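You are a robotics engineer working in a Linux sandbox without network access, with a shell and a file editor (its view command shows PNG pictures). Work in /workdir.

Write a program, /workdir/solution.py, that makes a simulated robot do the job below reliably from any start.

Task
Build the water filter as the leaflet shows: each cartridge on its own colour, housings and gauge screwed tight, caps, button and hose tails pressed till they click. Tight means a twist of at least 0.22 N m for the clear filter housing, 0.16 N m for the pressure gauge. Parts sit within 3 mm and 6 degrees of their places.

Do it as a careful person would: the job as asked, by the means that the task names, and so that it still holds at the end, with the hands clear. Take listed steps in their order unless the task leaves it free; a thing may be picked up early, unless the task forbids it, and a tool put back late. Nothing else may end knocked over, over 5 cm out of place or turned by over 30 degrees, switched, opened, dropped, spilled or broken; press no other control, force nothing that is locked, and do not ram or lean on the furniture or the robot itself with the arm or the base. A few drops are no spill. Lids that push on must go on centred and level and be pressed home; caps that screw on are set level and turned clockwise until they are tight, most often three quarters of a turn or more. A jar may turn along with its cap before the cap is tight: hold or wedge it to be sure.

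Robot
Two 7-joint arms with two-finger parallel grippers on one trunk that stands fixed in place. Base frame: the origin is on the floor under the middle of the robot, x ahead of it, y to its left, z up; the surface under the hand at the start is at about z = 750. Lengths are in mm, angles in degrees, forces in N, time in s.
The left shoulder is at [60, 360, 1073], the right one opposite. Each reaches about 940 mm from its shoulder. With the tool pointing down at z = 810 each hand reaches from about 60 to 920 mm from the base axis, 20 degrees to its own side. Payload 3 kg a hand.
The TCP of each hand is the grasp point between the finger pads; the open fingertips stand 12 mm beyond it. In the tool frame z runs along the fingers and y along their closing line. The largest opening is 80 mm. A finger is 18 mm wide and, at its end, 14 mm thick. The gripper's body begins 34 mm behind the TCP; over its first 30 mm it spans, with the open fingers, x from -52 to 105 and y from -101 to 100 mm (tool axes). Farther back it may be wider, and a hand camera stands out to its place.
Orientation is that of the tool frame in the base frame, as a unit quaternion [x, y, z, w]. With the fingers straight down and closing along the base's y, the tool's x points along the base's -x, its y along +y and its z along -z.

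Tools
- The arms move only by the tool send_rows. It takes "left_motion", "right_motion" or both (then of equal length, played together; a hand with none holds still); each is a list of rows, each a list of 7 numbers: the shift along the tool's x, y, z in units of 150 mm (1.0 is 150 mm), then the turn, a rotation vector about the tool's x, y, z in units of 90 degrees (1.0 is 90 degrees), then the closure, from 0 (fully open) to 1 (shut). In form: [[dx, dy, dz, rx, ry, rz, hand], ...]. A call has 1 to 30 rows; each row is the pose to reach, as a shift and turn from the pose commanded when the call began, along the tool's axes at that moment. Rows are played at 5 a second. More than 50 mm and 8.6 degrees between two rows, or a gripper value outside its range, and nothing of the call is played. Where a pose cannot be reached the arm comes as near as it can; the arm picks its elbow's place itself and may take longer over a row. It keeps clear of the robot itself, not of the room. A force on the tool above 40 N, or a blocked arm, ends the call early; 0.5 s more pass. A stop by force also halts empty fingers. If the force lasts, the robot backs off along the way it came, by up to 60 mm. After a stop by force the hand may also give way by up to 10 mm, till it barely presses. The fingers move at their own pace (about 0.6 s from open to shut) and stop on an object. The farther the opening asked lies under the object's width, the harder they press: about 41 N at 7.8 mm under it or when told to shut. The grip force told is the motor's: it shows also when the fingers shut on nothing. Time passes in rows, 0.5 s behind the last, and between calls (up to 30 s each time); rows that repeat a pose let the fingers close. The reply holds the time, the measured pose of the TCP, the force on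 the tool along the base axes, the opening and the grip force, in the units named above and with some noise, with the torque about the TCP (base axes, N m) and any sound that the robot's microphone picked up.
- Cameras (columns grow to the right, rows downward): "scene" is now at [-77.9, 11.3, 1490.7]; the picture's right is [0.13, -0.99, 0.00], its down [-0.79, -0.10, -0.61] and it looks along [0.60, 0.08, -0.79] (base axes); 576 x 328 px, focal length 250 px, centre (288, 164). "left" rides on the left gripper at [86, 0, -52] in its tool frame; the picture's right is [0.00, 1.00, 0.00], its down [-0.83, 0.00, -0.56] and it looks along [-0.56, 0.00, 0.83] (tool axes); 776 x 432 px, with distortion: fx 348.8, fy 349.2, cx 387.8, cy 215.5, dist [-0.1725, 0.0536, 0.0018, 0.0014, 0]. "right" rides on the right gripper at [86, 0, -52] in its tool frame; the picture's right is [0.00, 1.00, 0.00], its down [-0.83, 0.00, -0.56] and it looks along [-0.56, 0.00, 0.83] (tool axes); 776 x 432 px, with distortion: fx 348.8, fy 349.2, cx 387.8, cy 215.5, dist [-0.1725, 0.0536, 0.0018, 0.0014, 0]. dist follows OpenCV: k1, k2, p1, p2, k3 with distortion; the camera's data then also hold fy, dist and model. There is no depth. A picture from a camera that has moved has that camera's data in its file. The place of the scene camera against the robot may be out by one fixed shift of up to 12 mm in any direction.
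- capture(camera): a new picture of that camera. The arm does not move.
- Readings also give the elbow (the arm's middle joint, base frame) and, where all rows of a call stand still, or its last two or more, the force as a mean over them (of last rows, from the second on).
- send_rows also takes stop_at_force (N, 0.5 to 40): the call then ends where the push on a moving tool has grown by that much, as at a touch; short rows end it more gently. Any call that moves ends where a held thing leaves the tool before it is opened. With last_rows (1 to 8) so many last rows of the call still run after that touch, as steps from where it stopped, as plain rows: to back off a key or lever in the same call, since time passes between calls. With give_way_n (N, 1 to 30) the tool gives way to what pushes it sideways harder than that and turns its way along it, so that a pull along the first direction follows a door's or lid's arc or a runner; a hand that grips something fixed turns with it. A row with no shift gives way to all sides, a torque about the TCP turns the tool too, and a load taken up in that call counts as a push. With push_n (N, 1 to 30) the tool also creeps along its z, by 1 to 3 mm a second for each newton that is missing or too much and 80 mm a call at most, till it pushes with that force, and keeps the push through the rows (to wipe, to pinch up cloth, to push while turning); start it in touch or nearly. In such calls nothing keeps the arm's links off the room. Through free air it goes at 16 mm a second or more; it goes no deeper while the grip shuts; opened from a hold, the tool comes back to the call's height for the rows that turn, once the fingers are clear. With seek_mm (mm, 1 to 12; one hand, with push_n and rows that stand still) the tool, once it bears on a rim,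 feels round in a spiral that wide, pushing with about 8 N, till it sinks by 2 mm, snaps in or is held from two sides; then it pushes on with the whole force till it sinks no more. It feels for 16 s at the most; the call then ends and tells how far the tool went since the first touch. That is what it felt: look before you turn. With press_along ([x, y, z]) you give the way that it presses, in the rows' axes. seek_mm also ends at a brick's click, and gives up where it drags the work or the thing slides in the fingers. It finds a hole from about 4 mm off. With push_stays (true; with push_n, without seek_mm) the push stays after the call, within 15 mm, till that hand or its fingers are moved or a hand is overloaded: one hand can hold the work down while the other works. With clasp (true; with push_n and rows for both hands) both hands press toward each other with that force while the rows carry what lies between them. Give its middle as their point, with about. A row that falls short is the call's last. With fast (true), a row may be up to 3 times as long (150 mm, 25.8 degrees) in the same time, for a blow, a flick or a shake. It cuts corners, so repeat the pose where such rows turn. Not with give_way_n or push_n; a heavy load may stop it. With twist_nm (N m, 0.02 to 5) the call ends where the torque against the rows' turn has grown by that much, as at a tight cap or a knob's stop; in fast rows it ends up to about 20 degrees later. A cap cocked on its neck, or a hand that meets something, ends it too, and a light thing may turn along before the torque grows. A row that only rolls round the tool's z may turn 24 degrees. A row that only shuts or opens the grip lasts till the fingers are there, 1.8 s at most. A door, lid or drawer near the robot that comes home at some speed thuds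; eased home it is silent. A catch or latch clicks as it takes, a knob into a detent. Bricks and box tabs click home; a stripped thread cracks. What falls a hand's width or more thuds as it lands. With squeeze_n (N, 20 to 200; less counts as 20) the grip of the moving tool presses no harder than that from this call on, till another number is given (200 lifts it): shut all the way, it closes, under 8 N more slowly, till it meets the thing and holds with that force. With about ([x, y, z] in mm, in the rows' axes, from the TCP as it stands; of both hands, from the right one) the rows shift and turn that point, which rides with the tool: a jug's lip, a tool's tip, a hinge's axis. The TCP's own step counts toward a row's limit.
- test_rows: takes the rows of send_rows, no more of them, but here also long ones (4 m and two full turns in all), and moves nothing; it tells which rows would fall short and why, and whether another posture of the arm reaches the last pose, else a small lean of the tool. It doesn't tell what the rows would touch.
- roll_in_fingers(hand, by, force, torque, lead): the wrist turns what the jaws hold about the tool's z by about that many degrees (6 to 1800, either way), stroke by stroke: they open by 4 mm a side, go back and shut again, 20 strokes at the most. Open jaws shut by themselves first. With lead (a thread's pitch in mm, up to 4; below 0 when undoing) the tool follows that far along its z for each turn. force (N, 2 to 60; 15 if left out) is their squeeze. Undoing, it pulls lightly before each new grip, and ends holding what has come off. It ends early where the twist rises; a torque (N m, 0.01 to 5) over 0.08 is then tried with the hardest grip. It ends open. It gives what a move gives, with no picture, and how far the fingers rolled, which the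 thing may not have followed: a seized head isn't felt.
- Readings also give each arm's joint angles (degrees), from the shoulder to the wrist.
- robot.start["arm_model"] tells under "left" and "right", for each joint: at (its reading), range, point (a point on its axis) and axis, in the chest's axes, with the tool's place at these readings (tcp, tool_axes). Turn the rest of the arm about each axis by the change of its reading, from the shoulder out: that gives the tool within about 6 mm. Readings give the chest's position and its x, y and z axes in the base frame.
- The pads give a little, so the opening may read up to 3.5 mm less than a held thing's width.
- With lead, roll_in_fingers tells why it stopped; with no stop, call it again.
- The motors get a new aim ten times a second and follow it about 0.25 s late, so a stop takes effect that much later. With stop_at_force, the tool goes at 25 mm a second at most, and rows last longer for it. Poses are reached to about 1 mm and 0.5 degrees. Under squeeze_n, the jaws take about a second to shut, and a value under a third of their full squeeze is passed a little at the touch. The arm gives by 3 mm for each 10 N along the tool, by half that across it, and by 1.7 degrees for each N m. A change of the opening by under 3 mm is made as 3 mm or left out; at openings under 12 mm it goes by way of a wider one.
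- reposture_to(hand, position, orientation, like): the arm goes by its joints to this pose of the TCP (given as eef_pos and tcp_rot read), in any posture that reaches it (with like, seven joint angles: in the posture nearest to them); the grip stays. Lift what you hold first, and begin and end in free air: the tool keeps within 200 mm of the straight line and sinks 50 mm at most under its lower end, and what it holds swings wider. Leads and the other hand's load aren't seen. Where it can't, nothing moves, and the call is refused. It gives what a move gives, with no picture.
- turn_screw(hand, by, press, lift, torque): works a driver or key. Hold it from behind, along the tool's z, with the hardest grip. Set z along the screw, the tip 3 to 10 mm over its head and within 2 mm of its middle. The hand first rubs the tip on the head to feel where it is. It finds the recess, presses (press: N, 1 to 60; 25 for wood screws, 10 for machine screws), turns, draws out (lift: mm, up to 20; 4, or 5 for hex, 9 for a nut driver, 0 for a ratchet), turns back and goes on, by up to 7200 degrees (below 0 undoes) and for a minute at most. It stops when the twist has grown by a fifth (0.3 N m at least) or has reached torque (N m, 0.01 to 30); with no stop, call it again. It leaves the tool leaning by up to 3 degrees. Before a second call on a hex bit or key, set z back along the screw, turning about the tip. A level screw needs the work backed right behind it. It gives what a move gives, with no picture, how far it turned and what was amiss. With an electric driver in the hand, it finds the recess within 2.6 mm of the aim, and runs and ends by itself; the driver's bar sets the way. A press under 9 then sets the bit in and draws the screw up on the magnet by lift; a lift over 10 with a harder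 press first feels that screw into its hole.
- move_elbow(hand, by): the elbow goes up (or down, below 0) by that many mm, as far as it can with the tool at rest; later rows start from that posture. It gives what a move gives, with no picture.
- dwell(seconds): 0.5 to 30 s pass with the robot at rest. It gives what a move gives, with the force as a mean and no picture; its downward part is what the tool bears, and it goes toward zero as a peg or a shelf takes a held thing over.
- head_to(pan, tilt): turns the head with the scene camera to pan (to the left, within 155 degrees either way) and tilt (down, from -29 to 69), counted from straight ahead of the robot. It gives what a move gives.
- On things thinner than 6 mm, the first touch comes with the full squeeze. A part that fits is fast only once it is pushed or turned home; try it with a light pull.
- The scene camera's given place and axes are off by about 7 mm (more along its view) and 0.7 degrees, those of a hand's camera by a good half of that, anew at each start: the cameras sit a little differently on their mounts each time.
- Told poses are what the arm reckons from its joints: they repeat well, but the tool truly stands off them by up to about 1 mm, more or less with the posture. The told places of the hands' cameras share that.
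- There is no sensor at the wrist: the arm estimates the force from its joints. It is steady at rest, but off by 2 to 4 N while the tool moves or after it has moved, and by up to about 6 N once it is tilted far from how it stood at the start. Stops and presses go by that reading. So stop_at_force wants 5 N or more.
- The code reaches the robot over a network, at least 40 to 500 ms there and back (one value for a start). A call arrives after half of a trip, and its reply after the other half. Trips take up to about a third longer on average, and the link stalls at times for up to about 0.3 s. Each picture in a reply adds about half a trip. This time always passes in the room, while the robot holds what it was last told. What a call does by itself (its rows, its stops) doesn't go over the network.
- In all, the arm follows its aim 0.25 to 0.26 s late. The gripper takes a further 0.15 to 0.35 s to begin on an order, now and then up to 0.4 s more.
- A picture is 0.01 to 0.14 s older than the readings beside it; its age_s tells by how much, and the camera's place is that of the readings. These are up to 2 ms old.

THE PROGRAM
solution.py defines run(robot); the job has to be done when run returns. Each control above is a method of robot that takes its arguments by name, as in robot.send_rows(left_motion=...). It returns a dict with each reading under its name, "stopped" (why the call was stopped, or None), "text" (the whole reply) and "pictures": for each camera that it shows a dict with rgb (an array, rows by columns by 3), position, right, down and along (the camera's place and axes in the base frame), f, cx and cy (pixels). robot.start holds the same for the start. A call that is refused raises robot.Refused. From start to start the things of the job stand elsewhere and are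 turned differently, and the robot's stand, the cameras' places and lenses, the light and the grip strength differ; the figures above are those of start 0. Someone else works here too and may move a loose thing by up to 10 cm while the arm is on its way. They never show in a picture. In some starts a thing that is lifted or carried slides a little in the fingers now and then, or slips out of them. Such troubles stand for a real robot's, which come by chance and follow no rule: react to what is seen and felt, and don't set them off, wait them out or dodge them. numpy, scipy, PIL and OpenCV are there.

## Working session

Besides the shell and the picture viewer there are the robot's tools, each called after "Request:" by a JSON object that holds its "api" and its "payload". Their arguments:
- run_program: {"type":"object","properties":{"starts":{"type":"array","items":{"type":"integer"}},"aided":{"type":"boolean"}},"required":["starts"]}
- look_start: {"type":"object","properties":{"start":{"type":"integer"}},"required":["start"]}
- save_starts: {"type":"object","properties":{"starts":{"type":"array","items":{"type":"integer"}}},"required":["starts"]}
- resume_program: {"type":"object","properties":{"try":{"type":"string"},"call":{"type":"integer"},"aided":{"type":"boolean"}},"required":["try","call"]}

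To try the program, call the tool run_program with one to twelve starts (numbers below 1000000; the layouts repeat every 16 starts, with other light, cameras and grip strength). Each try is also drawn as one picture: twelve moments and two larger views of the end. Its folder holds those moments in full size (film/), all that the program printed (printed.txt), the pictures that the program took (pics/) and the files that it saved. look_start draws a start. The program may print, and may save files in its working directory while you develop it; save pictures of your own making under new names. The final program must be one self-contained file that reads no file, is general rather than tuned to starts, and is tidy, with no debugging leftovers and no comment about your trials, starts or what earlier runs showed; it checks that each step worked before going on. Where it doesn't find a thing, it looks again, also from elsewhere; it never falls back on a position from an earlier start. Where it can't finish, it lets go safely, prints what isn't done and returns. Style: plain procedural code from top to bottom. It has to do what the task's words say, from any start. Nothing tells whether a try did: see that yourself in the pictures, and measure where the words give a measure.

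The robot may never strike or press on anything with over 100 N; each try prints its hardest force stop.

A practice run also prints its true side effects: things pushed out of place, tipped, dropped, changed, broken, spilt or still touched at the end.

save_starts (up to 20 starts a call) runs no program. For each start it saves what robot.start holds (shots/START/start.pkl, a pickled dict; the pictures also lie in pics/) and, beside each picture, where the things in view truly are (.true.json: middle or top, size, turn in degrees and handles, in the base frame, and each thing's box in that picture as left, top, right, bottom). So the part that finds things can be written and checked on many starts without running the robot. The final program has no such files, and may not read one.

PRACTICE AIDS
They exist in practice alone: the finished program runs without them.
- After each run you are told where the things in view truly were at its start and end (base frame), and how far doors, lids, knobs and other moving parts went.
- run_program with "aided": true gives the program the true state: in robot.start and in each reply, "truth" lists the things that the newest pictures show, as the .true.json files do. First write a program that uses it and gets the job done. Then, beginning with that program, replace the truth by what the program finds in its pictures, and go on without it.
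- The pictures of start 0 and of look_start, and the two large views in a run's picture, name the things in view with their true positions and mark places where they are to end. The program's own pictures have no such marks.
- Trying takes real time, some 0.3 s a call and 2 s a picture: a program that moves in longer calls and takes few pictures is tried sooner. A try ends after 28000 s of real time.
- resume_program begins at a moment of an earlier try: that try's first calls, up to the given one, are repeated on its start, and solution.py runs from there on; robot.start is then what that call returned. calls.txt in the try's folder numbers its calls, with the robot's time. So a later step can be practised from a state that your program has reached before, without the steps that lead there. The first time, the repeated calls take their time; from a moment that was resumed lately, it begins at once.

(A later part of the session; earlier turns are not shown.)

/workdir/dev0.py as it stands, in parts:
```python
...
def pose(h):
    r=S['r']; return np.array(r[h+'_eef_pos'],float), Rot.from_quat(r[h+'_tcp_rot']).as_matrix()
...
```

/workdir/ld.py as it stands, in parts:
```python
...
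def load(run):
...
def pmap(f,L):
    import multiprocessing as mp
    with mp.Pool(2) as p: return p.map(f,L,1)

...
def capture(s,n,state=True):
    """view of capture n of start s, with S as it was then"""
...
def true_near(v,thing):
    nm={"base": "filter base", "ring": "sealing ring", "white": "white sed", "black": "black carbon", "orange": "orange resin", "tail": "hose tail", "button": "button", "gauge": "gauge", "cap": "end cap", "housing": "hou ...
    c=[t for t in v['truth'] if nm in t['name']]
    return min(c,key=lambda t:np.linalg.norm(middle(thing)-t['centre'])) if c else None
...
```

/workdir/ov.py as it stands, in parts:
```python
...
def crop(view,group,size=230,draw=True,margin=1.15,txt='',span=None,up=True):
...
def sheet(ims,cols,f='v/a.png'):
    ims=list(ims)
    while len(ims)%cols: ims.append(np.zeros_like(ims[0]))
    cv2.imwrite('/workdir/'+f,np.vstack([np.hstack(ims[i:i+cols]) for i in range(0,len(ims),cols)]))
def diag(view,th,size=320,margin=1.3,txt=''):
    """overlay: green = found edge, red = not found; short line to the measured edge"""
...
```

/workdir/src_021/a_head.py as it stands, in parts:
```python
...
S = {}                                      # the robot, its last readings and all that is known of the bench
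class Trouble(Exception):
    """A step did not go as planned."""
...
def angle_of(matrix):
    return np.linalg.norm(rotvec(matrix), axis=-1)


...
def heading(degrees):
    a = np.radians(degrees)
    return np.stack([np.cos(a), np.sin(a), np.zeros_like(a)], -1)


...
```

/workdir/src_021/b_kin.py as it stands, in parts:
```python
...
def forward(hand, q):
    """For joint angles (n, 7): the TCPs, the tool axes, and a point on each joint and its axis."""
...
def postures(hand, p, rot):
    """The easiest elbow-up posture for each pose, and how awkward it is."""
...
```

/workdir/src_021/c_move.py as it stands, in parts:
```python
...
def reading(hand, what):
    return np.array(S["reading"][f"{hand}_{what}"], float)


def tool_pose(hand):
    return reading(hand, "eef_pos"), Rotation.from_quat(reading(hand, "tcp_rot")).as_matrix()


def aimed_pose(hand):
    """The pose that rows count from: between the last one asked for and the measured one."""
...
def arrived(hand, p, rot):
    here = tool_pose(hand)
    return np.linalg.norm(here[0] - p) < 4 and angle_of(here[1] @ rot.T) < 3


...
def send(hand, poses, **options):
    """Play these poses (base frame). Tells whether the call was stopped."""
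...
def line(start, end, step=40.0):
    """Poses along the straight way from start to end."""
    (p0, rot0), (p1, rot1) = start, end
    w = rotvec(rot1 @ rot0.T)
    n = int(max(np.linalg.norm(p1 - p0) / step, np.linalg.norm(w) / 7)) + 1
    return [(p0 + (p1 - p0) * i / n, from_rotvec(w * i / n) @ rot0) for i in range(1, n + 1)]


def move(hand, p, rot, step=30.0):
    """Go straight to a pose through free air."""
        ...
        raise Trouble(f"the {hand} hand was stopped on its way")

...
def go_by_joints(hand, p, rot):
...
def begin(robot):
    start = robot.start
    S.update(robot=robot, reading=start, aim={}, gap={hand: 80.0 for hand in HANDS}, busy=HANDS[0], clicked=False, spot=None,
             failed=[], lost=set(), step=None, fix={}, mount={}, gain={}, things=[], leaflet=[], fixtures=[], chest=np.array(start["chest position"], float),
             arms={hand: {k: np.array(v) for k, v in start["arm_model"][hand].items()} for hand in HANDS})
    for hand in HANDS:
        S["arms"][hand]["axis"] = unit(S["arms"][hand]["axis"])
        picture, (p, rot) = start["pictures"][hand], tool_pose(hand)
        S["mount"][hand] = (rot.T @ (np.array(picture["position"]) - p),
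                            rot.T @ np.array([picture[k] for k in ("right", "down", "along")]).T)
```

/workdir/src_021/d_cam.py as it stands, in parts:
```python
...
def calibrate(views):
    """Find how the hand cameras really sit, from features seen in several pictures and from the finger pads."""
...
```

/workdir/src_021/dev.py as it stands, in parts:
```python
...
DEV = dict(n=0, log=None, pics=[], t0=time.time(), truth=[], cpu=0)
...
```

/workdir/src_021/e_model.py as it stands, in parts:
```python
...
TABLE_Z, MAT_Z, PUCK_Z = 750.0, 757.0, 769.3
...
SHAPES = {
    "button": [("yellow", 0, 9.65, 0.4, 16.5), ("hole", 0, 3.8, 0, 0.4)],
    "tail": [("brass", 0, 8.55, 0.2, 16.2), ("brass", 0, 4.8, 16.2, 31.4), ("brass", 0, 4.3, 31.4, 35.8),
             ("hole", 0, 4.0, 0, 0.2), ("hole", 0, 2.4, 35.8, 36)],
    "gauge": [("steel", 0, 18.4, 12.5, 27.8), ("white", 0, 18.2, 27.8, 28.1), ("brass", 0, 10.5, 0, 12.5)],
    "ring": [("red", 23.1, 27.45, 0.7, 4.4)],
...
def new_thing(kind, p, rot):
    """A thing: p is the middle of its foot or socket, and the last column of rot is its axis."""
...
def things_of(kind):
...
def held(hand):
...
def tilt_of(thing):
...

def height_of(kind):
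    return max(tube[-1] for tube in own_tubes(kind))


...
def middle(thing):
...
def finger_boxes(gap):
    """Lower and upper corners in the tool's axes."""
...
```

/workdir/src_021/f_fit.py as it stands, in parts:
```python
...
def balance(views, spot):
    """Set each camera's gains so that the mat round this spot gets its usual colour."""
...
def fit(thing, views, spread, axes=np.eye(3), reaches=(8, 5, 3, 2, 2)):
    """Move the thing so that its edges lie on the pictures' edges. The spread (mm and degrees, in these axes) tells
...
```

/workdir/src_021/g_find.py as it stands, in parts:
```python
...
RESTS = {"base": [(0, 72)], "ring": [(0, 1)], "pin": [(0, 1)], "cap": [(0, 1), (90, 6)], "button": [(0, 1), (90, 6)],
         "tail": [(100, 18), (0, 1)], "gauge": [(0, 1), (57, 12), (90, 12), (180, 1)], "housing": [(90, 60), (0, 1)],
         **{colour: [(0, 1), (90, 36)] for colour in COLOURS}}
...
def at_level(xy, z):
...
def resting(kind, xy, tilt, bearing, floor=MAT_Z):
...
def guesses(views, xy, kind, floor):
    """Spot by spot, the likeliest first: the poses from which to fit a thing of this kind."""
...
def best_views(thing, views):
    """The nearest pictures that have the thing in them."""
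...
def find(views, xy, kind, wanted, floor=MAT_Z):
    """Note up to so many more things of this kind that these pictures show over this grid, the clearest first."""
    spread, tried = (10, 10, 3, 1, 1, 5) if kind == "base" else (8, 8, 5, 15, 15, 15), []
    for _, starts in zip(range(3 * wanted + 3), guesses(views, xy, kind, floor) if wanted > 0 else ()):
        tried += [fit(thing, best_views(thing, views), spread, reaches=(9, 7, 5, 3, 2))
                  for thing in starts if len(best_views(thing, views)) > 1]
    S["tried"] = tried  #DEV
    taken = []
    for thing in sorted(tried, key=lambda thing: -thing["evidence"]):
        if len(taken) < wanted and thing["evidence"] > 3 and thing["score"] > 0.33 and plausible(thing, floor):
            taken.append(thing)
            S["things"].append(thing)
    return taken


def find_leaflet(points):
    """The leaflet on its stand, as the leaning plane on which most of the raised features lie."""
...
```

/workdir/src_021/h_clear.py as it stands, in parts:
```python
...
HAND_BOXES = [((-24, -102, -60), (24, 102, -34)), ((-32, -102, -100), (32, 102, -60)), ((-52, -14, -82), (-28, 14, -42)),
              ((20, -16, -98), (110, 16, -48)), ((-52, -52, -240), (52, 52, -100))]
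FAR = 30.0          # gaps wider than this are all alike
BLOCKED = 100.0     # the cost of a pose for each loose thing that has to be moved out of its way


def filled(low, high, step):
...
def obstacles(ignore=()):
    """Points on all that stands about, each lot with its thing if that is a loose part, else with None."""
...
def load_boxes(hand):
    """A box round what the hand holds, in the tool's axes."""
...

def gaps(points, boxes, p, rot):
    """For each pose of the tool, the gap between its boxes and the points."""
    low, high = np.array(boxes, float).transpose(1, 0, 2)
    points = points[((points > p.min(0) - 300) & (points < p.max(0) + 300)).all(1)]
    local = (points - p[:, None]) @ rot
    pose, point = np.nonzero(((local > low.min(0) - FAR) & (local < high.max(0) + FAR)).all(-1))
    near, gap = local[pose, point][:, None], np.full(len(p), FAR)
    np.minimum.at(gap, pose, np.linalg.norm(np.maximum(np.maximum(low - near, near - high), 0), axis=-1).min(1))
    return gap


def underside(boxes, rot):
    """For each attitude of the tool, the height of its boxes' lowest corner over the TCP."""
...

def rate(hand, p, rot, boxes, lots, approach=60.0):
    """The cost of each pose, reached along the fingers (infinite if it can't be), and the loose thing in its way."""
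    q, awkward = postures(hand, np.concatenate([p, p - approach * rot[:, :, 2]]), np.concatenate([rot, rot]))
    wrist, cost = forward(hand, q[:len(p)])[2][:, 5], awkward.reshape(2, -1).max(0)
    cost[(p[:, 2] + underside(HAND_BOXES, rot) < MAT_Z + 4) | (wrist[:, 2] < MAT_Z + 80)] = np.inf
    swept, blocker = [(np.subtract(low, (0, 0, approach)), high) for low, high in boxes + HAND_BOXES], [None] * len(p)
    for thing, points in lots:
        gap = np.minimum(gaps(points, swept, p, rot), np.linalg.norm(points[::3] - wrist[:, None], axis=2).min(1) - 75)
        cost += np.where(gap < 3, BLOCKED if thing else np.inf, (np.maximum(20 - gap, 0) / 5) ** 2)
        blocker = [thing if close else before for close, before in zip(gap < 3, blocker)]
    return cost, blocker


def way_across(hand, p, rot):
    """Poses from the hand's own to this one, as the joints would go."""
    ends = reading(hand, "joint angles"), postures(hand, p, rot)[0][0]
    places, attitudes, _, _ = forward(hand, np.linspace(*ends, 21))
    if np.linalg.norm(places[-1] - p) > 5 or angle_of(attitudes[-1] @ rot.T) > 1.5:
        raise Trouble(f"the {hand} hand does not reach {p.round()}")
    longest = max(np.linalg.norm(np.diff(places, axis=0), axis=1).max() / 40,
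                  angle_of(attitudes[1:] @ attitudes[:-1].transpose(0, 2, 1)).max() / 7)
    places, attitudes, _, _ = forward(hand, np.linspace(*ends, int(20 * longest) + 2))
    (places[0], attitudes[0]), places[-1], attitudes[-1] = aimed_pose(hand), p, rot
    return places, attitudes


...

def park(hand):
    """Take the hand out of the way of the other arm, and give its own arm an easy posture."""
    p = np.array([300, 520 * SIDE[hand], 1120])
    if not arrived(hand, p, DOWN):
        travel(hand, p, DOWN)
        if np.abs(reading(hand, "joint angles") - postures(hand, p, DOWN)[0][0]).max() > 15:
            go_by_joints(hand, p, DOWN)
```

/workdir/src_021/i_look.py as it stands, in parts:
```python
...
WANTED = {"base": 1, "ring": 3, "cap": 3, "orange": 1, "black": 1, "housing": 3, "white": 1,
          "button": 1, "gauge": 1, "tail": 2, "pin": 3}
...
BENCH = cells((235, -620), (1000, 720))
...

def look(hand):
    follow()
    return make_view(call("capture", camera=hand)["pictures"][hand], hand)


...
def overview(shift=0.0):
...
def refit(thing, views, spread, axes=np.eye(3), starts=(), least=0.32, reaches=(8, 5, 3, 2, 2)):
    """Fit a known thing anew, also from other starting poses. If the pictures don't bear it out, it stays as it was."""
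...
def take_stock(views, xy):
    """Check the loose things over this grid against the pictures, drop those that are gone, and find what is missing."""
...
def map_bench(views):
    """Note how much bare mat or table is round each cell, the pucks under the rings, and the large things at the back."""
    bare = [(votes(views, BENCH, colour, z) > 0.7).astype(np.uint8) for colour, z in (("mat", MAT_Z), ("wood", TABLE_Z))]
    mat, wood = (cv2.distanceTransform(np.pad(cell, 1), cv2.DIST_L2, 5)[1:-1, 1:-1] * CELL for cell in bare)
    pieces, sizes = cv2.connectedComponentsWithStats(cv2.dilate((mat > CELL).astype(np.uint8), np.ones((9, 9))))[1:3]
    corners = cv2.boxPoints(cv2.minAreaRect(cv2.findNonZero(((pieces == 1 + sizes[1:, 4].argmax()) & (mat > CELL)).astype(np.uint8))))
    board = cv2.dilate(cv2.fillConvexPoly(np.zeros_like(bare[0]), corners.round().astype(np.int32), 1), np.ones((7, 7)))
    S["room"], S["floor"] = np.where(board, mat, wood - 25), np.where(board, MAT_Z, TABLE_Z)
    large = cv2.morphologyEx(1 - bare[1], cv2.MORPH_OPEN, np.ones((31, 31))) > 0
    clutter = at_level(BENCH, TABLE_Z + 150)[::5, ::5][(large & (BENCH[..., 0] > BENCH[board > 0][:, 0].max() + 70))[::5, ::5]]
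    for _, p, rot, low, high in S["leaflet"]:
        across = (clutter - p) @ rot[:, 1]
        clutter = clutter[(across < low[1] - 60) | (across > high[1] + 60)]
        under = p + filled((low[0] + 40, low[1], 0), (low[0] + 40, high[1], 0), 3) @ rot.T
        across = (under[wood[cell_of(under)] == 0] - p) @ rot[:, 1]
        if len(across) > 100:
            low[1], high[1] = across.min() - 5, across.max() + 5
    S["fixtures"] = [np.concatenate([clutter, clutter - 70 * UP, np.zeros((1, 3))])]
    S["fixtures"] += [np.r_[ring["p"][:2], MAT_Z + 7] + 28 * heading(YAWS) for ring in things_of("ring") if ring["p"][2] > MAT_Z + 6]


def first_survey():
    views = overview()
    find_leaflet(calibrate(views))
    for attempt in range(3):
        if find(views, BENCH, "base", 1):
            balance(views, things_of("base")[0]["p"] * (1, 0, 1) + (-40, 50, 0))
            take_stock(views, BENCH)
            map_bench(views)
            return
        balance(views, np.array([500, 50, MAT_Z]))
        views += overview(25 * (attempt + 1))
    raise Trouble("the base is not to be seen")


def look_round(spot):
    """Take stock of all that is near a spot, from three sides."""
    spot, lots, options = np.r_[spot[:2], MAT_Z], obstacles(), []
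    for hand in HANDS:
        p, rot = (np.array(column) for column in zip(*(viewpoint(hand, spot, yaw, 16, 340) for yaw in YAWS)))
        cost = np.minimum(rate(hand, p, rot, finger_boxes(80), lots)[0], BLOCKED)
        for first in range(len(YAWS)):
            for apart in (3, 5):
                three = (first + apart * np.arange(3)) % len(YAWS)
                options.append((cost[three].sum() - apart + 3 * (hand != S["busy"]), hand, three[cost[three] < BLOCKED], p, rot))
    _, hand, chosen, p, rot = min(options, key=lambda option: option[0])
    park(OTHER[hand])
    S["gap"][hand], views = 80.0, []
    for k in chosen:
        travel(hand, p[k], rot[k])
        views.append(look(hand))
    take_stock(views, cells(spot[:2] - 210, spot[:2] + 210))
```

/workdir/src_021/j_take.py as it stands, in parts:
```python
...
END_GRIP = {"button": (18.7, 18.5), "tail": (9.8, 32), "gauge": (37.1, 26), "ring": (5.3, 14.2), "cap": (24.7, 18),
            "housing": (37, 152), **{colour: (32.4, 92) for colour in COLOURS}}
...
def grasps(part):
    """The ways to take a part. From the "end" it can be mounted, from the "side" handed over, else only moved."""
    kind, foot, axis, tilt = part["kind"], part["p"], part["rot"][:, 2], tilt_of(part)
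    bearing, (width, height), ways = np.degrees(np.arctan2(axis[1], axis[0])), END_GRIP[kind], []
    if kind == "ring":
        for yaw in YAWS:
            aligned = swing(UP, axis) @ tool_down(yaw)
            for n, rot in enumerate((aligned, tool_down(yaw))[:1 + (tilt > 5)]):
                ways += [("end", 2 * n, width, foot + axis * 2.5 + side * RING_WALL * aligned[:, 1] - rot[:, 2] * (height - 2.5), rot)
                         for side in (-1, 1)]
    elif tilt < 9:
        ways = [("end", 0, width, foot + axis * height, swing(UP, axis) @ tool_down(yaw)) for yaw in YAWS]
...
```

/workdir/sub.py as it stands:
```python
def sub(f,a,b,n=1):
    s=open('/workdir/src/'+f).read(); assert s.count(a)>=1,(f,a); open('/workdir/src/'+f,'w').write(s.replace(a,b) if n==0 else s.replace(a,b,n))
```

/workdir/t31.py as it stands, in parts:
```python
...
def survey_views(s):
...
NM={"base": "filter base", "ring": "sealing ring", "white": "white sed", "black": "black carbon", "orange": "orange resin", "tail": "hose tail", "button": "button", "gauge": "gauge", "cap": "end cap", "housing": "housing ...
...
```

```bash
cd /workdir; cat > p1.py <<'EOF'
from sub import sub
s=open('src/h_clear.py').read()
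a=s.index('def way_across');b=s.index('def park')
s=s[:a]+'''def way_across(hand, p, rot, limit):
    """Poses from the hand's own to this one: straight, but for keeping x under the limit, and turning as the joints would."""
    (p0, rot0), ends = aimed_pose(hand), (reading(hand, "joint angles"), postures(hand, p, rot)[0][0])
    places, attitudes, _, _ = forward(hand, np.linspace(*ends, 21))
    if np.linalg.norm(places[-1] - p) > 5 or angle_of(attitudes[-1] @ rot.T) > 1.5:
        raise Trouble(f"the {hand} hand does not reach {p.round()}")
    corners = np.array([p0, p0, p, p], float)
    corners[1:3, 0] = np.minimum(corners[1:3, 0], limit)
    lengths = np.r_[0, np.linalg.norm(np.diff(corners, axis=0), axis=1).cumsum()]
    spin = 20 * angle_of(attitudes[1:] @ attitudes[:-1].transpose(0, 2, 1)).max()
    count = int(max(lengths[-1] / (25 if held(hand) else 40), spin / 7)) + 2
    attitudes = forward(hand, np.linspace(*ends, count))[1]
    attitudes[0], attitudes[-1] = rot0, rot
    return np.stack([np.interp(np.linspace(0, lengths[-1], count), lengths, side) for side in corners.T], 1), attitudes


def clear_way(hand, p, rot, limit):
    """The way across, raised over all things. Loads go low, unless a part that is not found may stand anywhere."""
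    places, attitudes = way_across(hand, p, rot, limit)
    boxes = HAND_BOXES + finger_boxes(max(S["gap"][hand], reading(hand, "opening"))) + load_boxes(hand)
    points = np.concatenate([np.zeros((1, 3))] + [points for _, points in obstacles([held(hand)])])
    high = np.linalg.norm((places[-1] - places[0])[:2]) > 60 and (not held(hand) or missing())
    needed = np.maximum(places[:, 2], MAT_Z + (175 if high else 20) - underside(boxes, attitudes))
    count = np.arange(len(places))
    ramp = 20 * np.maximum(np.abs(count - count[:, None]) - 2, 0)
    while True:
        places[:, 2] = (needed - ramp).max(1)
        close = gaps(points, boxes, places, attitudes) < 18
        if not close.any():
            return places, attitudes
        needed[close] = places[close, 2] + 15


def travel(hand, p, rot):
    """Go to a pose: up as far as is needed, across, in front of the shelf if need be, and down."""
    start, ways = aimed_pose(hand), []
    for limit in (np.inf, 650, 550, 450):
        ways.append(clear_way(hand, p, rot, limit))
        if not meets_shelf(*ways[-1]).any():
            break
    across, step = list(zip(*min(ways, key=lambda way: meets_shelf(*way).sum()))), 25 if held(hand) else 40
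    poses = line(start, across[0], step) + across + across[-1:] + line(across[-1], (p, rot), step) + [(p, rot)]
    if send(hand, poses) and any(word in (S["reading"]["stopped"] or "") for word in ("blocked", "force")):
        reached = int(np.argmin([np.linalg.norm(pose[0] - tool_pose(hand)[0]) for pose in poses]))
        send(hand, line(aimed_pose(hand), ([start] + poses)[max(reached - 1, 0)], 15))
        raise Trouble(f"the {hand} arm met something on its way")
    if not arrived(hand, p, rot):
        here = aimed_pose(hand)
        high = max(place[2] for place, _ in across) + 70
        above = [np.r_[min(place[0], S["shelf"] - 200), place[1], high] for place in (here[0], p)]
        send(hand, line(here, (np.r_[here[0][:2], max(high - 70, here[0][2])], here[1]), step))
        send(hand, line(aimed_pose(hand), (above[0], here[1]), step))
        go_by_joints(hand, above[1], rot)
        move(hand, np.r_[p[:2], across[-1][0][2]], rot)
        move(hand, p, rot)
        if not arrived(hand, p, rot):
            raise Trouble(f"the {hand} hand does not get to {p.round()}")


'''+s[b:]
open('src/h_clear.py','w').write(s)
sub('h_clear.py','''BLOCKED = 100.0     # the cost of a pose for each loose thing that has to be moved out of its way
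''','''BLOCKED = 100.0     # the cost of a pose for each loose thing that has to be moved out of its way
SHELF_Z = 1380.0    # the underside of the shelf over the back of the bench
''')
sub('h_clear.py','''def rate(hand''','''def meets_shelf(p, rot):
    """For each pose of the tool, whether the wrist would come too near the shelf."""
    wrist = p - 235 * rot[:, :, 2]
    return (wrist[:, 0] + 80 > S["shelf"]) & (wrist[:, 2] + 80 > SHELF_Z)


def rate(hand''')
sub('h_clear.py','''(wrist[:, 2] < MAT_Z + 80)] = np.inf''','''(wrist[:, 2] < MAT_Z + 80) | meets_shelf(p - approach * rot[:, :, 2], rot)] = np.inf''')
sub('c_move.py','''leaflet=[], fixtures=[], chest''','''leaflet=[], fixtures=[], shelf=740.0, chest''')
sub('i_look.py','''    large = cv2.morphologyEx(1 - bare[1], cv2.MORPH_OPEN, np.ones((31, 31))) > 0
    clutter = at_level(BENCH, TABLE_Z + 150)[::5, ::5][(large & (BENCH[..., 0] > BENCH[board > 0][:, 0].max() + 70))[::5, ::5]]''','''    back, large = BENCH[board > 0][:, 0].max(), cv2.morphologyEx(1 - bare[1], cv2.MORPH_OPEN, np.ones((31, 31))) > 0
    S["shelf"], clutter = back + 100, at_level(BENCH, TABLE_Z + 150)[::5, ::5][(large & (BENCH[..., 0] > back + 70))[::5, ::5]]''')
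EOF
python3 p1.py; sed -n 1,60p src/h_clear.py | tail -8
```

```text
    np.minimum.at(gap, pose, np.linalg.norm(np.maximum(np.maximum(low - near, near - high), 0), axis=-1).min(1))
    return gap


def underside(boxes, rot):
    """For each attitude of the tool, the height of its boxes' lowest corner over the TCP."""
    return (np.array(boxes, float) * rot[:, None, None, 2]).min(2).sum(-1).min(-1)
```

```bash
cd /workdir; cat > p1.py <<'EOF'
from sub import sub
s=open('src/h_clear.py').read()
a=s.index('def travel');b=s.index('def park')
s=s[:a]+'''def go_across(hand, p, rot):
    """Go up as far as is needed, across, in front of the shelf if need be, and down. Tells whether the hand got there."""
    start, ways = aimed_pose(hand), []
    for limit in (np.inf, 650, 550, 450):
        ways.append(clear_way(hand, p, rot, limit))
        if not meets_shelf(*ways[-1]).any():
            break
    across, step = list(zip(*min(ways, key=lambda way: meets_shelf(*way).sum()))), 25 if held(hand) else 40
    poses = [start] + line(start, across[0], step) + across + across[-1:] + line(across[-1], (p, rot), step) + [(p, rot)]
    if send(hand, poses[1:]) and any(word in (S["reading"]["stopped"] or "") for word in ("blocked", "force")):
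        reached = np.argmin([np.linalg.norm(place - tool_pose(hand)[0]) for place, _ in poses])
        send(hand, line(aimed_pose(hand), poses[max(reached - 2, 0)], 15))
        raise Trouble(f"the {hand} arm met something on its way")
    return arrived(hand, p, rot)


def travel(hand, p, rot):
    """Go to a pose. An arm that falls short takes a new posture high over the front of the bench and goes on from there."""
    if not go_across(hand, p, rot):
        (x, y, z), attitude = aimed_pose(hand)
        high = 995 - underside(moving_boxes(hand), np.array([attitude, rot])).min()
        for corner in ((x, y, max(z, 1040)), (min(x, 480), y, max(z, 1040)), (min(x, 480), y, max(z, high))):
            send(hand, line(aimed_pose(hand), (np.array(corner), attitude), 25))
        go_by_joints(hand, np.array([min(p[0], 480), p[1], high]), rot)
        if not go_across(hand, p, rot):
            raise Trouble(f"the {hand} hand does not get to {p.round()}")


'''+s[b:]
open('src/h_clear.py','w').write(s)
sub('h_clear.py','''    places, attitudes = way_across(hand, p, rot, limit)
    boxes = HAND_BOXES + finger_boxes(max(S["gap"][hand], reading(hand, "opening"))) + load_boxes(hand)
''','''    (places, attitudes), boxes = way_across(hand, p, rot, limit), moving_boxes(hand)
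''')
sub('h_clear.py','''def gaps(points''','''def moving_boxes(hand):
    return HAND_BOXES + finger_boxes(max(S["gap"][hand], reading(hand, "opening"))) + load_boxes(hand)


def gaps(points''')
# missing + first survey
sub('i_look.py','''def look(hand):''','''def missing():
    """The kinds of part of which fewer are known than the leaflet lists."""
    return [kind for kind, number in WANTED.items() if kind != "pin" and len(things_of(kind)) < number]


def look(hand):''')
s=open('src/i_look.py').read()
a=s.index('def first_survey');b=s.index('def look_round')
s=s[:a]+'''def first_survey():
    """Look over the whole bench, and again from other sides while anything is not found."""
    views = overview()
    find_leaflet(calibrate(views))
    for shift in (25, -25, None):
        base = things_of("base") or find(views, BENCH, "base", 1)
        balance(views, base[0]["p"] * (1, 0, 1) + (-40, 50, 0) if base else np.array([500, 50, MAT_Z]))
        take_stock(views, BENCH)
        if not missing() or shift is None:
            break
        views += overview(shift)
    if not things_of("base"):
        raise Trouble("the base is not to be seen")
    map_bench(views)


'''+s[b:]
open('src/i_look.py','w').write(s)
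sub('g_find.py','''    spread, tried = (10, 10, 3, 1, 1, 5) if kind == "base" else (8, 8, 5, 15, 15, 15), []
    for _, starts in zip(range(3 * wanted + 3), guesses(views, xy, kind, floor) if wanted > 0 else ()):
        tried += [fit(thing, best_views(thing, views), spread, reaches=(9, 7, 5, 3, 2))
                  for thing in starts if len(best_views(thing, views)) > 1]
    S["tried"] = tried  #DEV
    taken = []
''','''    spread, tried, taken = (10, 10, 3, 1, 1, 5) if kind == "base" else (8, 8, 5, 15, 15, 15), [], []
    fitted = lambda starts: [fit(thing, best_views(thing, views), spread, reaches=(9, 7, 5, 3, 2))
                             for thing in starts if len(best_views(thing, views)) > 1]
    for _, starts in zip(range(3 * wanted + 5), guesses(views, xy, kind, floor) if wanted > 0 else ()):
        tried += fitted(starts)
    near_misses = sorted((thing for thing in tried if 0.12 < thing["score"] < 0.42), key=lambda thing: -thing["score"])
    for thing in near_misses[:wanted + 1]:
        tried += fitted([new_thing(kind, thing["p"] + 10 * way, thing["rot"]) for way in heading(bearing_of(thing) + np.arange(0, 360, 90))])
    S["tried"] = tried  #DEV
''')
sub('e_model.py','''def height_of(kind):''','''def bearing_of(thing):
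    return float(np.degrees(np.arctan2(thing["rot"][1, 2], thing["rot"][0, 2])))


def height_of(kind):''')
sub('j_take.py','''bearing, (width, height), ways = np.degrees(np.arctan2(axis[1], axis[0])), END_GRIP[kind], []''','''bearing, (width, height), ways = bearing_of(part), END_GRIP[kind], []''')
EOF
python3 p1.py; cat > t33.py <<'EOF'
# redo first survey offline for runs, compare with truth
from t31 import *
def one(s):
    V,T=survey_views(s); t0=time.process_time()
    S['things']=[];S['lost']=set();S['step']=None
    take_stock(V,BENCH)
    out=[]
    for t in S['things']:
        if t['kind']=='pin': continue
        c=[u for u in T if NM[t['kind']] in u['name']]
        m=t['p']+t['rot'][:,2]*{"base":33,"gauge":14.5}.get(t['kind'],height_of(t['kind'])/2)
        u=min(c,key=lambda u:np.linalg.norm(m-u['centre'])) if c else None
        e=np.linalg.norm(m-u['centre']) if u else -1
        if e>3 or e<0 or t['score']<0.4 or (t['kind']!='base' and min(abs(tilt_of(t)-(u.get('tilt') or 0)),abs(180-tilt_of(t)-(u.get('tilt') or 0)))>6): out.append(f"{t['kind']} e{e:.0f} s{t['score']:.2f} t{tilt_of(t):.0f}/{u and u.get('tilt')}")
    print(s,'missing',missing(),out,f'cpu {time.process_time()-t0:.0f}',flush=True)
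if __name__=='__main__': pmap(one,sys.argv[1:])
EOF
time python3 t33.py 181 176 177 178 180 185 186 187 188 189 190 191 160 163 166 167 168 169
```

```text
181 missing [] ['housing e99 s0.64 t91/97', 'housing e2 s0.40 t91/90'] cpu 61
176 missing [] ['housing e221 s0.69 t89/90'] cpu 65
177 missing [] [] cpu 59
178 missing [] [] cpu 59
180 missing [] ['housing e309 s0.62 t90/90', 'housing e1 s0.38 t90/90', 'white e7 s0.69 t90/90', 'gauge e1 s0.40 t0/0'] cpu 72
185 missing [] ['tail e2 s0.53 t109/100'] cpu 70
186 missing [] [] cpu 58
187 missing [] ['housing e165 s0.69 t85/90'] cpu 65
188 missing [] ['housing e219 s0.54 t89/90'] cpu 65
189 missing [] ['housing e1 s0.40 t91/90'] cpu 69
190 missing [] ['gauge e3 s0.69 t13/0'] cpu 78
191 missing [] ['white e1 s0.37 t0/0', 'gauge e3 s0.48 t10/0', 'tail e3 s0.54 t97/100'] cpu 79
160 missing [] ['housing e221 s0.64 t89/90'] cpu 66
163 missing [] ['housing e2 s0.37 t90/90', 'gauge e1 s0.38 t0/0'] cpu 65
166 missing [] ['housing e243 s0.62 t90/0'] cpu 66
167 missing [] ['housing e246 s0.53 t90/96'] cpu 65
Still running in the background as job /tmp/bash_jobs.1000/f9d6313365b1 (pid 7464).
```

```bash
cd /workdir; sleep 30; cat /tmp/bash_jobs.1000/f9d6313365b1/stdout | tail -2; cat > t34.py <<'EOF'
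# collect captures in which a loose upright gauge is confirmed
from ld import *
import re
L=[]
for f in sorted(glob.glob('runs/02[01]_start*/log.txt')+glob.glob('runs/019_start*/log.txt')):
    run=f.split('/')[1];n=None;k=0
    for l in open(f):
        if 'capture' in l: n=int(l[1:].split()[0]);k=0
        if l.startswith('  fit gauge  ') and k==0: L.append((run,n,l.strip()));
        if l.startswith('  fit'): k+=1
for x in L: print(x)
pickle.dump(L,open('v/gauge_caps.pkl','wb'))
EOF
python3 t34.py | cut -c1-140
```

```text
168 missing [] ['housing e184 s0.54 t90/90'] cpu 71
169 missing [] ['housing e170 s0.62 t89/0', 'gauge e1 s0.38 t0/0', 'tail e3 s0.56 t109/100'] cpu 67
('019_start145', 129, 'fit gauge  0.54/10 moved [1.0, 0.8, -0.2] 0.6d ERR[0.6 -0.8 -0.7] tilt 1/0')
('020_start160', 156, 'fit gauge  0.51/10 moved [0.7, 1.0, 0.9] 4.0d ERR[-0.5 0.1 0.0] tilt 59/57')
('020_start160', 169, 'fit gauge  0.60/11 moved [-1.6, -4.8, -0.3] 5.7d ERR[-0.4 0.0 -0.8] tilt 6/0')
('020_start163', 151, 'fit gauge  0.56/8 moved [-1.0, 1.4, -0.3] 6.9d ERR[0.0 0.1 0.1] tilt 7/0')
('020_start166', 142, 'fit gauge  0.65/15 moved [1.5, 0.2, -0.2] 6.4d ERR[-0.4 -0.9 -0.8] tilt 6/0')
('020_start167', 151, 'fit gauge  0.61/10 moved [0.8, -2.2, 0.3] 4.0d ERR[0.7 -1.1 -0.2] tilt 4/0')
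('020_start168', 158, 'fit gauge  0.64/11 moved [1.1, 1.4, -0.5] 5.3d ERR[0.2 -0.1 -1.1] tilt 5/0')
('020_start169', 148, 'fit gauge  0.57/11 moved [-1.0, -0.9, -0.4] 5.5d ERR[0.7 0.1 -1.0] tilt 5/0')
('021_start176', 163, 'fit gauge  0.59/13 moved [0.9, 0.5, 0.6] 2.5d ERR[-0.5 0.5 0.3] tilt 60/57')
('021_start176', 177, 'fit gauge  0.51/8 moved [-1.6, -2.4, -0.3] 5.3d ERR[-0.7 0.3 -0.9] tilt 5/0')
('021_start177', 173, 'fit gauge  0.62/10 moved [1.1, 0.9, -0.2] 5.5d ERR[1.4 -0.9 -0.8] tilt 6/0')
('021_start178', 123, 'fit gauge  0.62/13 moved [0.9, 2.9, -0.2] 7.4d ERR[-0.5 0.7 -0.8] tilt 7/0')
('021_start180', 165, 'fit gauge  0.61/11 moved [-0.3, 1.5, -0.2] 6.0d ERR[0.7 -0.5 -0.8] tilt 6/0')
('021_start181', 138, 'fit gauge  0.61/11 moved [-0.6, 3.1, -0.3] 7.3d ERR[-0.8 0.8 -0.9] tilt 7/0')
('021_start185', 156, 'fit gauge  0.55/11 moved [0.7, 1.2, -0.4] 1.3d ERR[0.1 0.3 -0.9] tilt 1/0')
('021_start186', 124, 'fit gauge  0.65/15 moved [2.1, 1.0, -0.3] 5.2d ERR[0.1 -0.7 -0.9] tilt 5/0')
('021_start187', 174, 'fit gauge  0.56/10 moved [0.9, 0.8, -0.2] 1.1d ERR[0.4 0.2 -0.7] tilt 1/0')
('021_start188', 173, 'fit gauge  0.58/9 moved [-0.5, 2.0, -0.3] 6.2d ERR[0.3 -0.5 0.1] tilt 6/0')
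('021_start189', 193, 'fit gauge  0.55/10 moved [2.4, 0.1, -0.1] 1.5d ERR[1.7 0.2 -0.6] tilt 1/0')
('021_start190', 137, 'fit gauge  0.38/4 moved [3.3, 1.8, -0.1] 3.0d ERR[-0.3 1.1 0.9] tilt 10/0')
('021_start190', 152, 'fit gauge  0.37/11 moved [-0.1, 0.6, 1.3] 3.2d ERR[-0.9 1.3 0.1] tilt 93/90')
('021_start190', 163, 'fit gauge  0.07/-7 moved [-1.1, 2.0, -0.1] 1.2d ERR[-8.2 3.4 -2.6] tilt 1/57')
('021_start190', 173, 'fit gauge  0.12/-6 moved [-1.1, 3.6, 0.1] 4.0d ERR[-1.6 2.1 -4.4] tilt 19/57')
('021_start190', 182, 'fit gauge  0.31/2 moved [-2.2, -0.8, 0.6] 6.2d ERR[-0.8 -1.2 -4.2] tilt 26/57')
('021_start190', 193, 'fit gauge  0.18/3 moved [-1.2, -4.4, -0.6] 1.0d ERR[0.3 -2.0 -3.1] tilt 1/60')
('021_start190', 219, 'fit gauge  0.54/14 moved [0.8, 0.1, 0.5] 3.2d ERR[0.2 0.5 1.9] tilt 178/180')
('021_start190', 233, 'fit gauge  0.19/3 moved [-1.4, -2.4, 0.2] 2.5d ERR[-1.0 -0.7 1.7] tilt 177/180')
('021_start190', 245, 'fit gauge  0.02/-8 moved [-2.7, -1.7, -1.7] 8.3d ERR[11.9 -10.8 7.5] tilt 102/60')
('021_start190', 255, 'fit gauge  0.46/9 moved [0.2, -0.5, -0.2] 0.8d ERR[-0.5 -0.1 2.0] tilt 63/60')
('021_start190', 266, 'fit gauge  0.64/12 moved [1.5, 4.6, -0.1] 6.8d ERR[-0.1 1.1 -0.7] tilt 7/0')
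```

```bash
cd /workdir; cat > t35.py <<'EOF'
from ld import *
L=pickle.load(open('v/gauge_caps.pkl','rb'))
ims=[]
for run,n,_ in [L[i] for i in (1,3,11,13,19,25,27,20)]:
    v=capture(run,n); g=things_of('gauge')[0]
    fit(g,[v],(4,4,1,6,6,6),reaches=(12,8,5,3,2))
    ims.append(crop(v,[g],330,draw=True,margin=1.2,txt=f'{run} {n}'))
sheet(ims,4)
EOF
python3 t35.py
```

```text
(no output)
```

View /workdir/v/a.png

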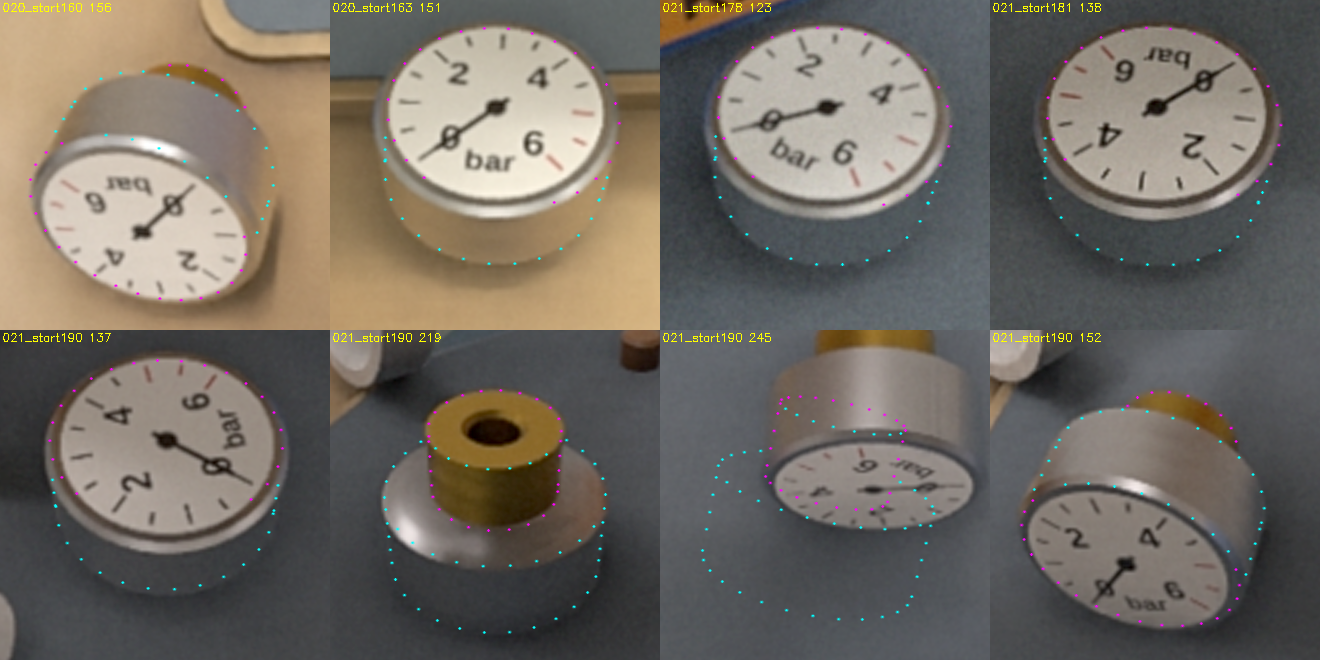

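```bash
cd /workdir; cat > t36.py <<'EOF'
from ld import *
import copy
L=pickle.load(open('v/gauge_caps.pkl','rb'))
D=[]
for i,(run,n,_) in enumerate(L):
    if i in (21,22,23,24,27): continue
    v=capture(run,n); g=things_of('gauge')[0]; t=true_near(v,g)
    D.append((v,copy.deepcopy({k:S[k] for k in ('things','gain')}),t))
def ev(shape):
    SHAPES['gauge']=shape; R=[]
    for v,st,t in D:
        S.update(copy.deepcopy(st)); g=things_of('gauge')[0]
        if not t.get('tilt'):
            g['rot']=np.eye(3); g['p']=np.array(t['centre'])+[1,-1,-14.5]
        fit(g,[v],(4,4,1,6,6,6),reaches=(12,8,5,3,2))
        m=g['p']+g['rot'][:,2]*14.5-t['centre']
        R.append((g['score'],g['evidence'],abs(tilt_of(g)-(t.get('tilt') or 0)),np.linalg.norm(m[:2]),m[2]))
    R=np.array(R); return R
def one(a):
    r,z,z0,z1,rb=a
    R=ev([("steel",0,rb,z0,z1),("white",0,r,z1,z),("brass",0,10.5,0,z0)] if z-z1<0.99 else [("steel",0,rb,z0,z1),("steel",0,r+.2,z1,z-.3),("white",0,r,z-.3,z),("brass",0,10.5,0,z0)])
    print(a,'mean',R.mean(0),'min score',R[:,0].min().round(2),'max tilt',R[:,2].max().round(1),flush=True)
if __name__=='__main__':
    pmap(one,[(18.2,28.1,12.5,27.8,18.4)]+[(r,z,z0,z1,18.5) for r in (16.2,16.6) for z,z1 in ((29,28.2),(29,27.2),(28.5,27.6),(29.5,28.6)) for z0 in (12.5,14)])
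EOF
python3 t36.py
```

```text
(16.2, 29, 12.5, 28.2, 18.5) mean [ 0.64 13.91  4.09  1.    0.42] min score 0.19 max tilt 5.9
(18.2, 28.1, 12.5, 27.8, 18.4) mean [ 0.52  9.39  5.27  0.87 -0.03] min score 0.19 max tilt 9.3
(16.2, 29, 14, 28.2, 18.5) mean [ 0.61 12.88  4.03  1.05  0.3 ] min score 0.18 max tilt 5.7
(16.2, 29, 12.5, 27.2, 18.5) mean [ 0.66 18.82  1.96  0.76  0.88] min score 0.2 max tilt 6.4
(16.2, 28.5, 12.5, 27.6, 18.5) mean [ 0.61 12.46  4.22  1.31  0.39] min score 0.21 max tilt 6.9
(16.2, 29, 14, 27.2, 18.5) mean [ 0.66 17.66  2.11  0.77  0.96] min score 0.2 max tilt 6.8
(16.2, 28.5, 14, 27.6, 18.5) mean [ 0.59 12.23  4.12  1.38  0.32] min score 0.18 max tilt 7.0
(16.2, 29.5, 12.5, 28.6, 18.5) mean [ 0.65 14.65  4.56  0.91  0.4 ] min score 0.18 max tilt 6.2
(16.2, 29.5, 14, 28.6, 18.5) mean [ 0.61 12.88  4.28  0.96  0.16] min score 0.19 max tilt 5.9
(16.6, 29, 12.5, 28.2, 18.5) mean [ 0.65 14.27  4.35  0.88  0.21] min score 0.19 max tilt 6.7
(16.6, 29, 14, 28.2, 18.5) mean [ 0.62 12.8   4.36  0.99  0.04] min score 0.18 max tilt 6.1
(16.6, 29, 12.5, 27.2, 18.5) mean [ 0.68 18.47  1.77  0.83  0.28] min score 0.21 max tilt 6.6
(16.6, 29, 14, 27.2, 18.5) mean [ 0.67 17.01  1.7   0.84  0.22] min score 0.2 max tilt 7.0
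(16.6, 28.5, 12.5, 27.6, 18.5) mean [ 0.64 12.9   4.18  1.13  0.23] min score 0.21 max tilt 5.9
(16.6, 28.5, 14, 27.6, 18.5) mean [ 0.61 12.6   4.34  1.27  0.08] min score 0.18 max tilt 5.9
(16.6, 29.5, 12.5, 28.6, 18.5) mean [ 0.64 14.73  4.95  0.86  0.13] min score 0.18 max tilt 6.8
(16.6, 29.5, 14, 28.6, 18.5) mean [ 0.61 12.68  4.67  0.92 -0.07] min score 0.19 max tilt 6.3
```

```bash
cd /workdir; cat > t37.py <<'EOF'
from t36 import *
def one(a):
    r,z,z0,z1,rb,rr=a
    R=ev([("steel",0,rb,z0,z1),("steel",0,rr,z1,z-.2),("white",0,r,z-.2,z),("brass",0,10.5,0,z0)])
    print(a,'mean',R.mean(0),'min score',np.sort(R[:,0])[:3].round(2),'max tilt',R[:,2].max().round(1),flush=True)
if __name__=='__main__':
    pmap(one,[(r,z,12.3,z1,rb,rr) for r,rr in ((16.4,16.6),(16.4,17.2)) for z in (28.6,29) for z1 in (26,26.6,27.2) for rb in (18.2,18.6)])
EOF
python3 t37.py | sort
```

```text
(16.4, 28.6, 12.3, 26, 18.2, 16.6) mean [ 0.72 19.52  0.86  0.83  0.98] min score [0.2  0.39 0.48] max tilt 3.8
(16.4, 28.6, 12.3, 26, 18.2, 17.2) mean [ 0.71 16.75  1.21  0.85  0.93] min score [0.19 0.39 0.49] max tilt 9.9
(16.4, 28.6, 12.3, 26, 18.6, 16.6) mean [ 0.71 19.99  1.13  0.82  0.85] min score [0.23 0.39 0.47] max tilt 10.2
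(16.4, 28.6, 12.3, 26, 18.6, 17.2) mean [ 0.7  19.58  1.22  0.82  0.86] min score [0.21 0.39 0.46] max tilt 10.2
(16.4, 28.6, 12.3, 26.6, 18.2, 16.6) mean [ 0.71 19.84  0.92  0.8   1.01] min score [0.19 0.39 0.5 ] max tilt 3.7
(16.4, 28.6, 12.3, 26.6, 18.2, 17.2) mean [ 0.71 16.54  1.2   0.85  0.93] min score [0.22 0.39 0.48] max tilt 9.7
(16.4, 28.6, 12.3, 26.6, 18.6, 16.6) mean [ 0.71 22.24  0.7   0.78  0.93] min score [0.21 0.38 0.46] max tilt 3.7
(16.4, 28.6, 12.3, 26.6, 18.6, 17.2) mean [ 0.71 21.82  0.74  0.79  0.92] min score [0.22 0.38 0.47] max tilt 3.8
(16.4, 28.6, 12.3, 27.2, 18.2, 16.6) mean [ 0.7  17.77  1.05  0.85  0.92] min score [0.19 0.39 0.46] max tilt 3.7
(16.4, 28.6, 12.3, 27.2, 18.2, 17.2) mean [ 0.71 16.35  1.19  0.86  0.92] min score [0.19 0.39 0.49] max tilt 9.7
(16.4, 28.6, 12.3, 27.2, 18.6, 16.6) mean [ 0.71 21.76  0.92  0.8   0.9 ] min score [0.19 0.4  0.47] max tilt 3.9
(16.4, 28.6, 12.3, 27.2, 18.6, 17.2) mean [ 0.71 22.25  0.97  0.8   0.91] min score [0.21 0.38 0.46] max tilt 3.8
(16.4, 29, 12.3, 26, 18.2, 16.6) mean [ 0.72 19.72  1.05  0.82  0.79] min score [0.19 0.39 0.47] max tilt 10.0
(16.4, 29, 12.3, 26, 18.2, 17.2) mean [ 0.72 17.71  1.06  0.82  0.79] min score [0.19 0.39 0.52] max tilt 9.8
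(16.4, 29, 12.3, 26, 18.6, 16.6) mean [ 0.72 19.47  1.14  0.82  0.57] min score [0.21 0.39 0.5 ] max tilt 9.7
(16.4, 29, 12.3, 26, 18.6, 17.2) mean [ 0.71 19.26  1.38  0.81  0.61] min score [0.23 0.39 0.49] max tilt 9.7
(16.4, 29, 12.3, 26.6, 18.2, 16.6) mean [ 0.73 20.47  0.69  0.8   0.84] min score [0.19 0.39 0.53] max tilt 3.8
(16.4, 29, 12.3, 26.6, 18.2, 17.2) mean [ 0.72 17.58  1.05  0.82  0.8 ] min score [0.19 0.4  0.53] max tilt 9.8
(16.4, 29, 12.3, 26.6, 18.6, 16.6) mean [ 0.72 20.99  0.75  0.79  0.6 ] min score [0.23 0.4  0.49] max tilt 3.4
(16.4, 29, 12.3, 26.6, 18.6, 17.2) mean [ 0.71 20.28  1.25  0.8   0.61] min score [0.22 0.4  0.48] max tilt 10.1
(16.4, 29, 12.3, 27.2, 18.2, 16.6) mean [ 0.72 20.13  0.76  0.78  0.81] min score [0.2  0.4  0.52] max tilt 3.3
(16.4, 29, 12.3, 27.2, 18.2, 17.2) mean [ 0.72 17.38  1.06  0.82  0.79] min score [0.18 0.39 0.53] max tilt 9.8
(16.4, 29, 12.3, 27.2, 18.6, 16.6) mean [ 0.73 22.44  0.73  0.77  0.68] min score [0.22 0.4  0.51] max tilt 3.4
(16.4, 29, 12.3, 27.2, 18.6, 17.2) mean [ 0.72 22.04  0.79  0.77  0.67] min score [0.21 0.4  0.5 ] max tilt 3.5
```

```bash
cd /workdir; python3 - <<'EOF'
from sub import sub
sub('e_model.py','''[("steel", 0, 18.4, 12.5, 27.8), ("white", 0, 18.2, 27.8, 28.1), ("brass", 0, 10.5, 0, 12.5)]''','''[("steel", 0, 18.55, 12.3, 27.2), ("steel", 0, 16.6, 27.2, 28.8), ("white", 0, 16.4, 28.8, 29), ("brass", 0, 10.5, 0, 12.3)]''')
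EOF
cat > t35.py <<'EOF'
from ld import *
L=pickle.load(open('v/gauge_caps.pkl','rb'))
ims=[]
for run,n,_ in [L[i] for i in (20,21,22,24,25,26,27,28)]:
    v=capture(run,n); g=things_of('gauge')[0]
    st=[resting('gauge',middle(g)[:2],t,bearing_of(g)+b) for t,k in RESTS['gauge'] for b in ((0,) if k==1 else (0,90,180,270))]
    ok=refit(g,[v],(4,4,1,6,6,6),starts=[(s['p'],s['rot']) for s in st],reaches=(12,8,5,3,2),least=0)
    t=true_near(v,g); print(n,ok,round(g['score'],2),round(g['evidence']),round(tilt_of(g)),t.get('tilt'),middle(g)-t['centre'])
    ims.append(diag(v,g,330,margin=1.3))
sheet(ims,4)
EOF
python3 t35.py
```

```text
152 True 0.68 24 90 90 [-0.68  0.68  0.57]
163 True 0.2 -5 164 57 [-5.78  3.51 -2.42]
173 True 0.58 16 57 57 [-0.   -0.22  0.14]
193 True 0.78 26 59 60 [0.6  0.96 0.28]
219 True 0.54 13 178 180 [0.16 0.61 1.88]
233 True 0.21 3 177 180 [-0.82 -0.63  1.63]
245 True 0.02 -9 102 60 [ 11.9  -11.04   7.47]
255 True 0.7 19 61 60 [-0.55  0.68  2.1 ]
```

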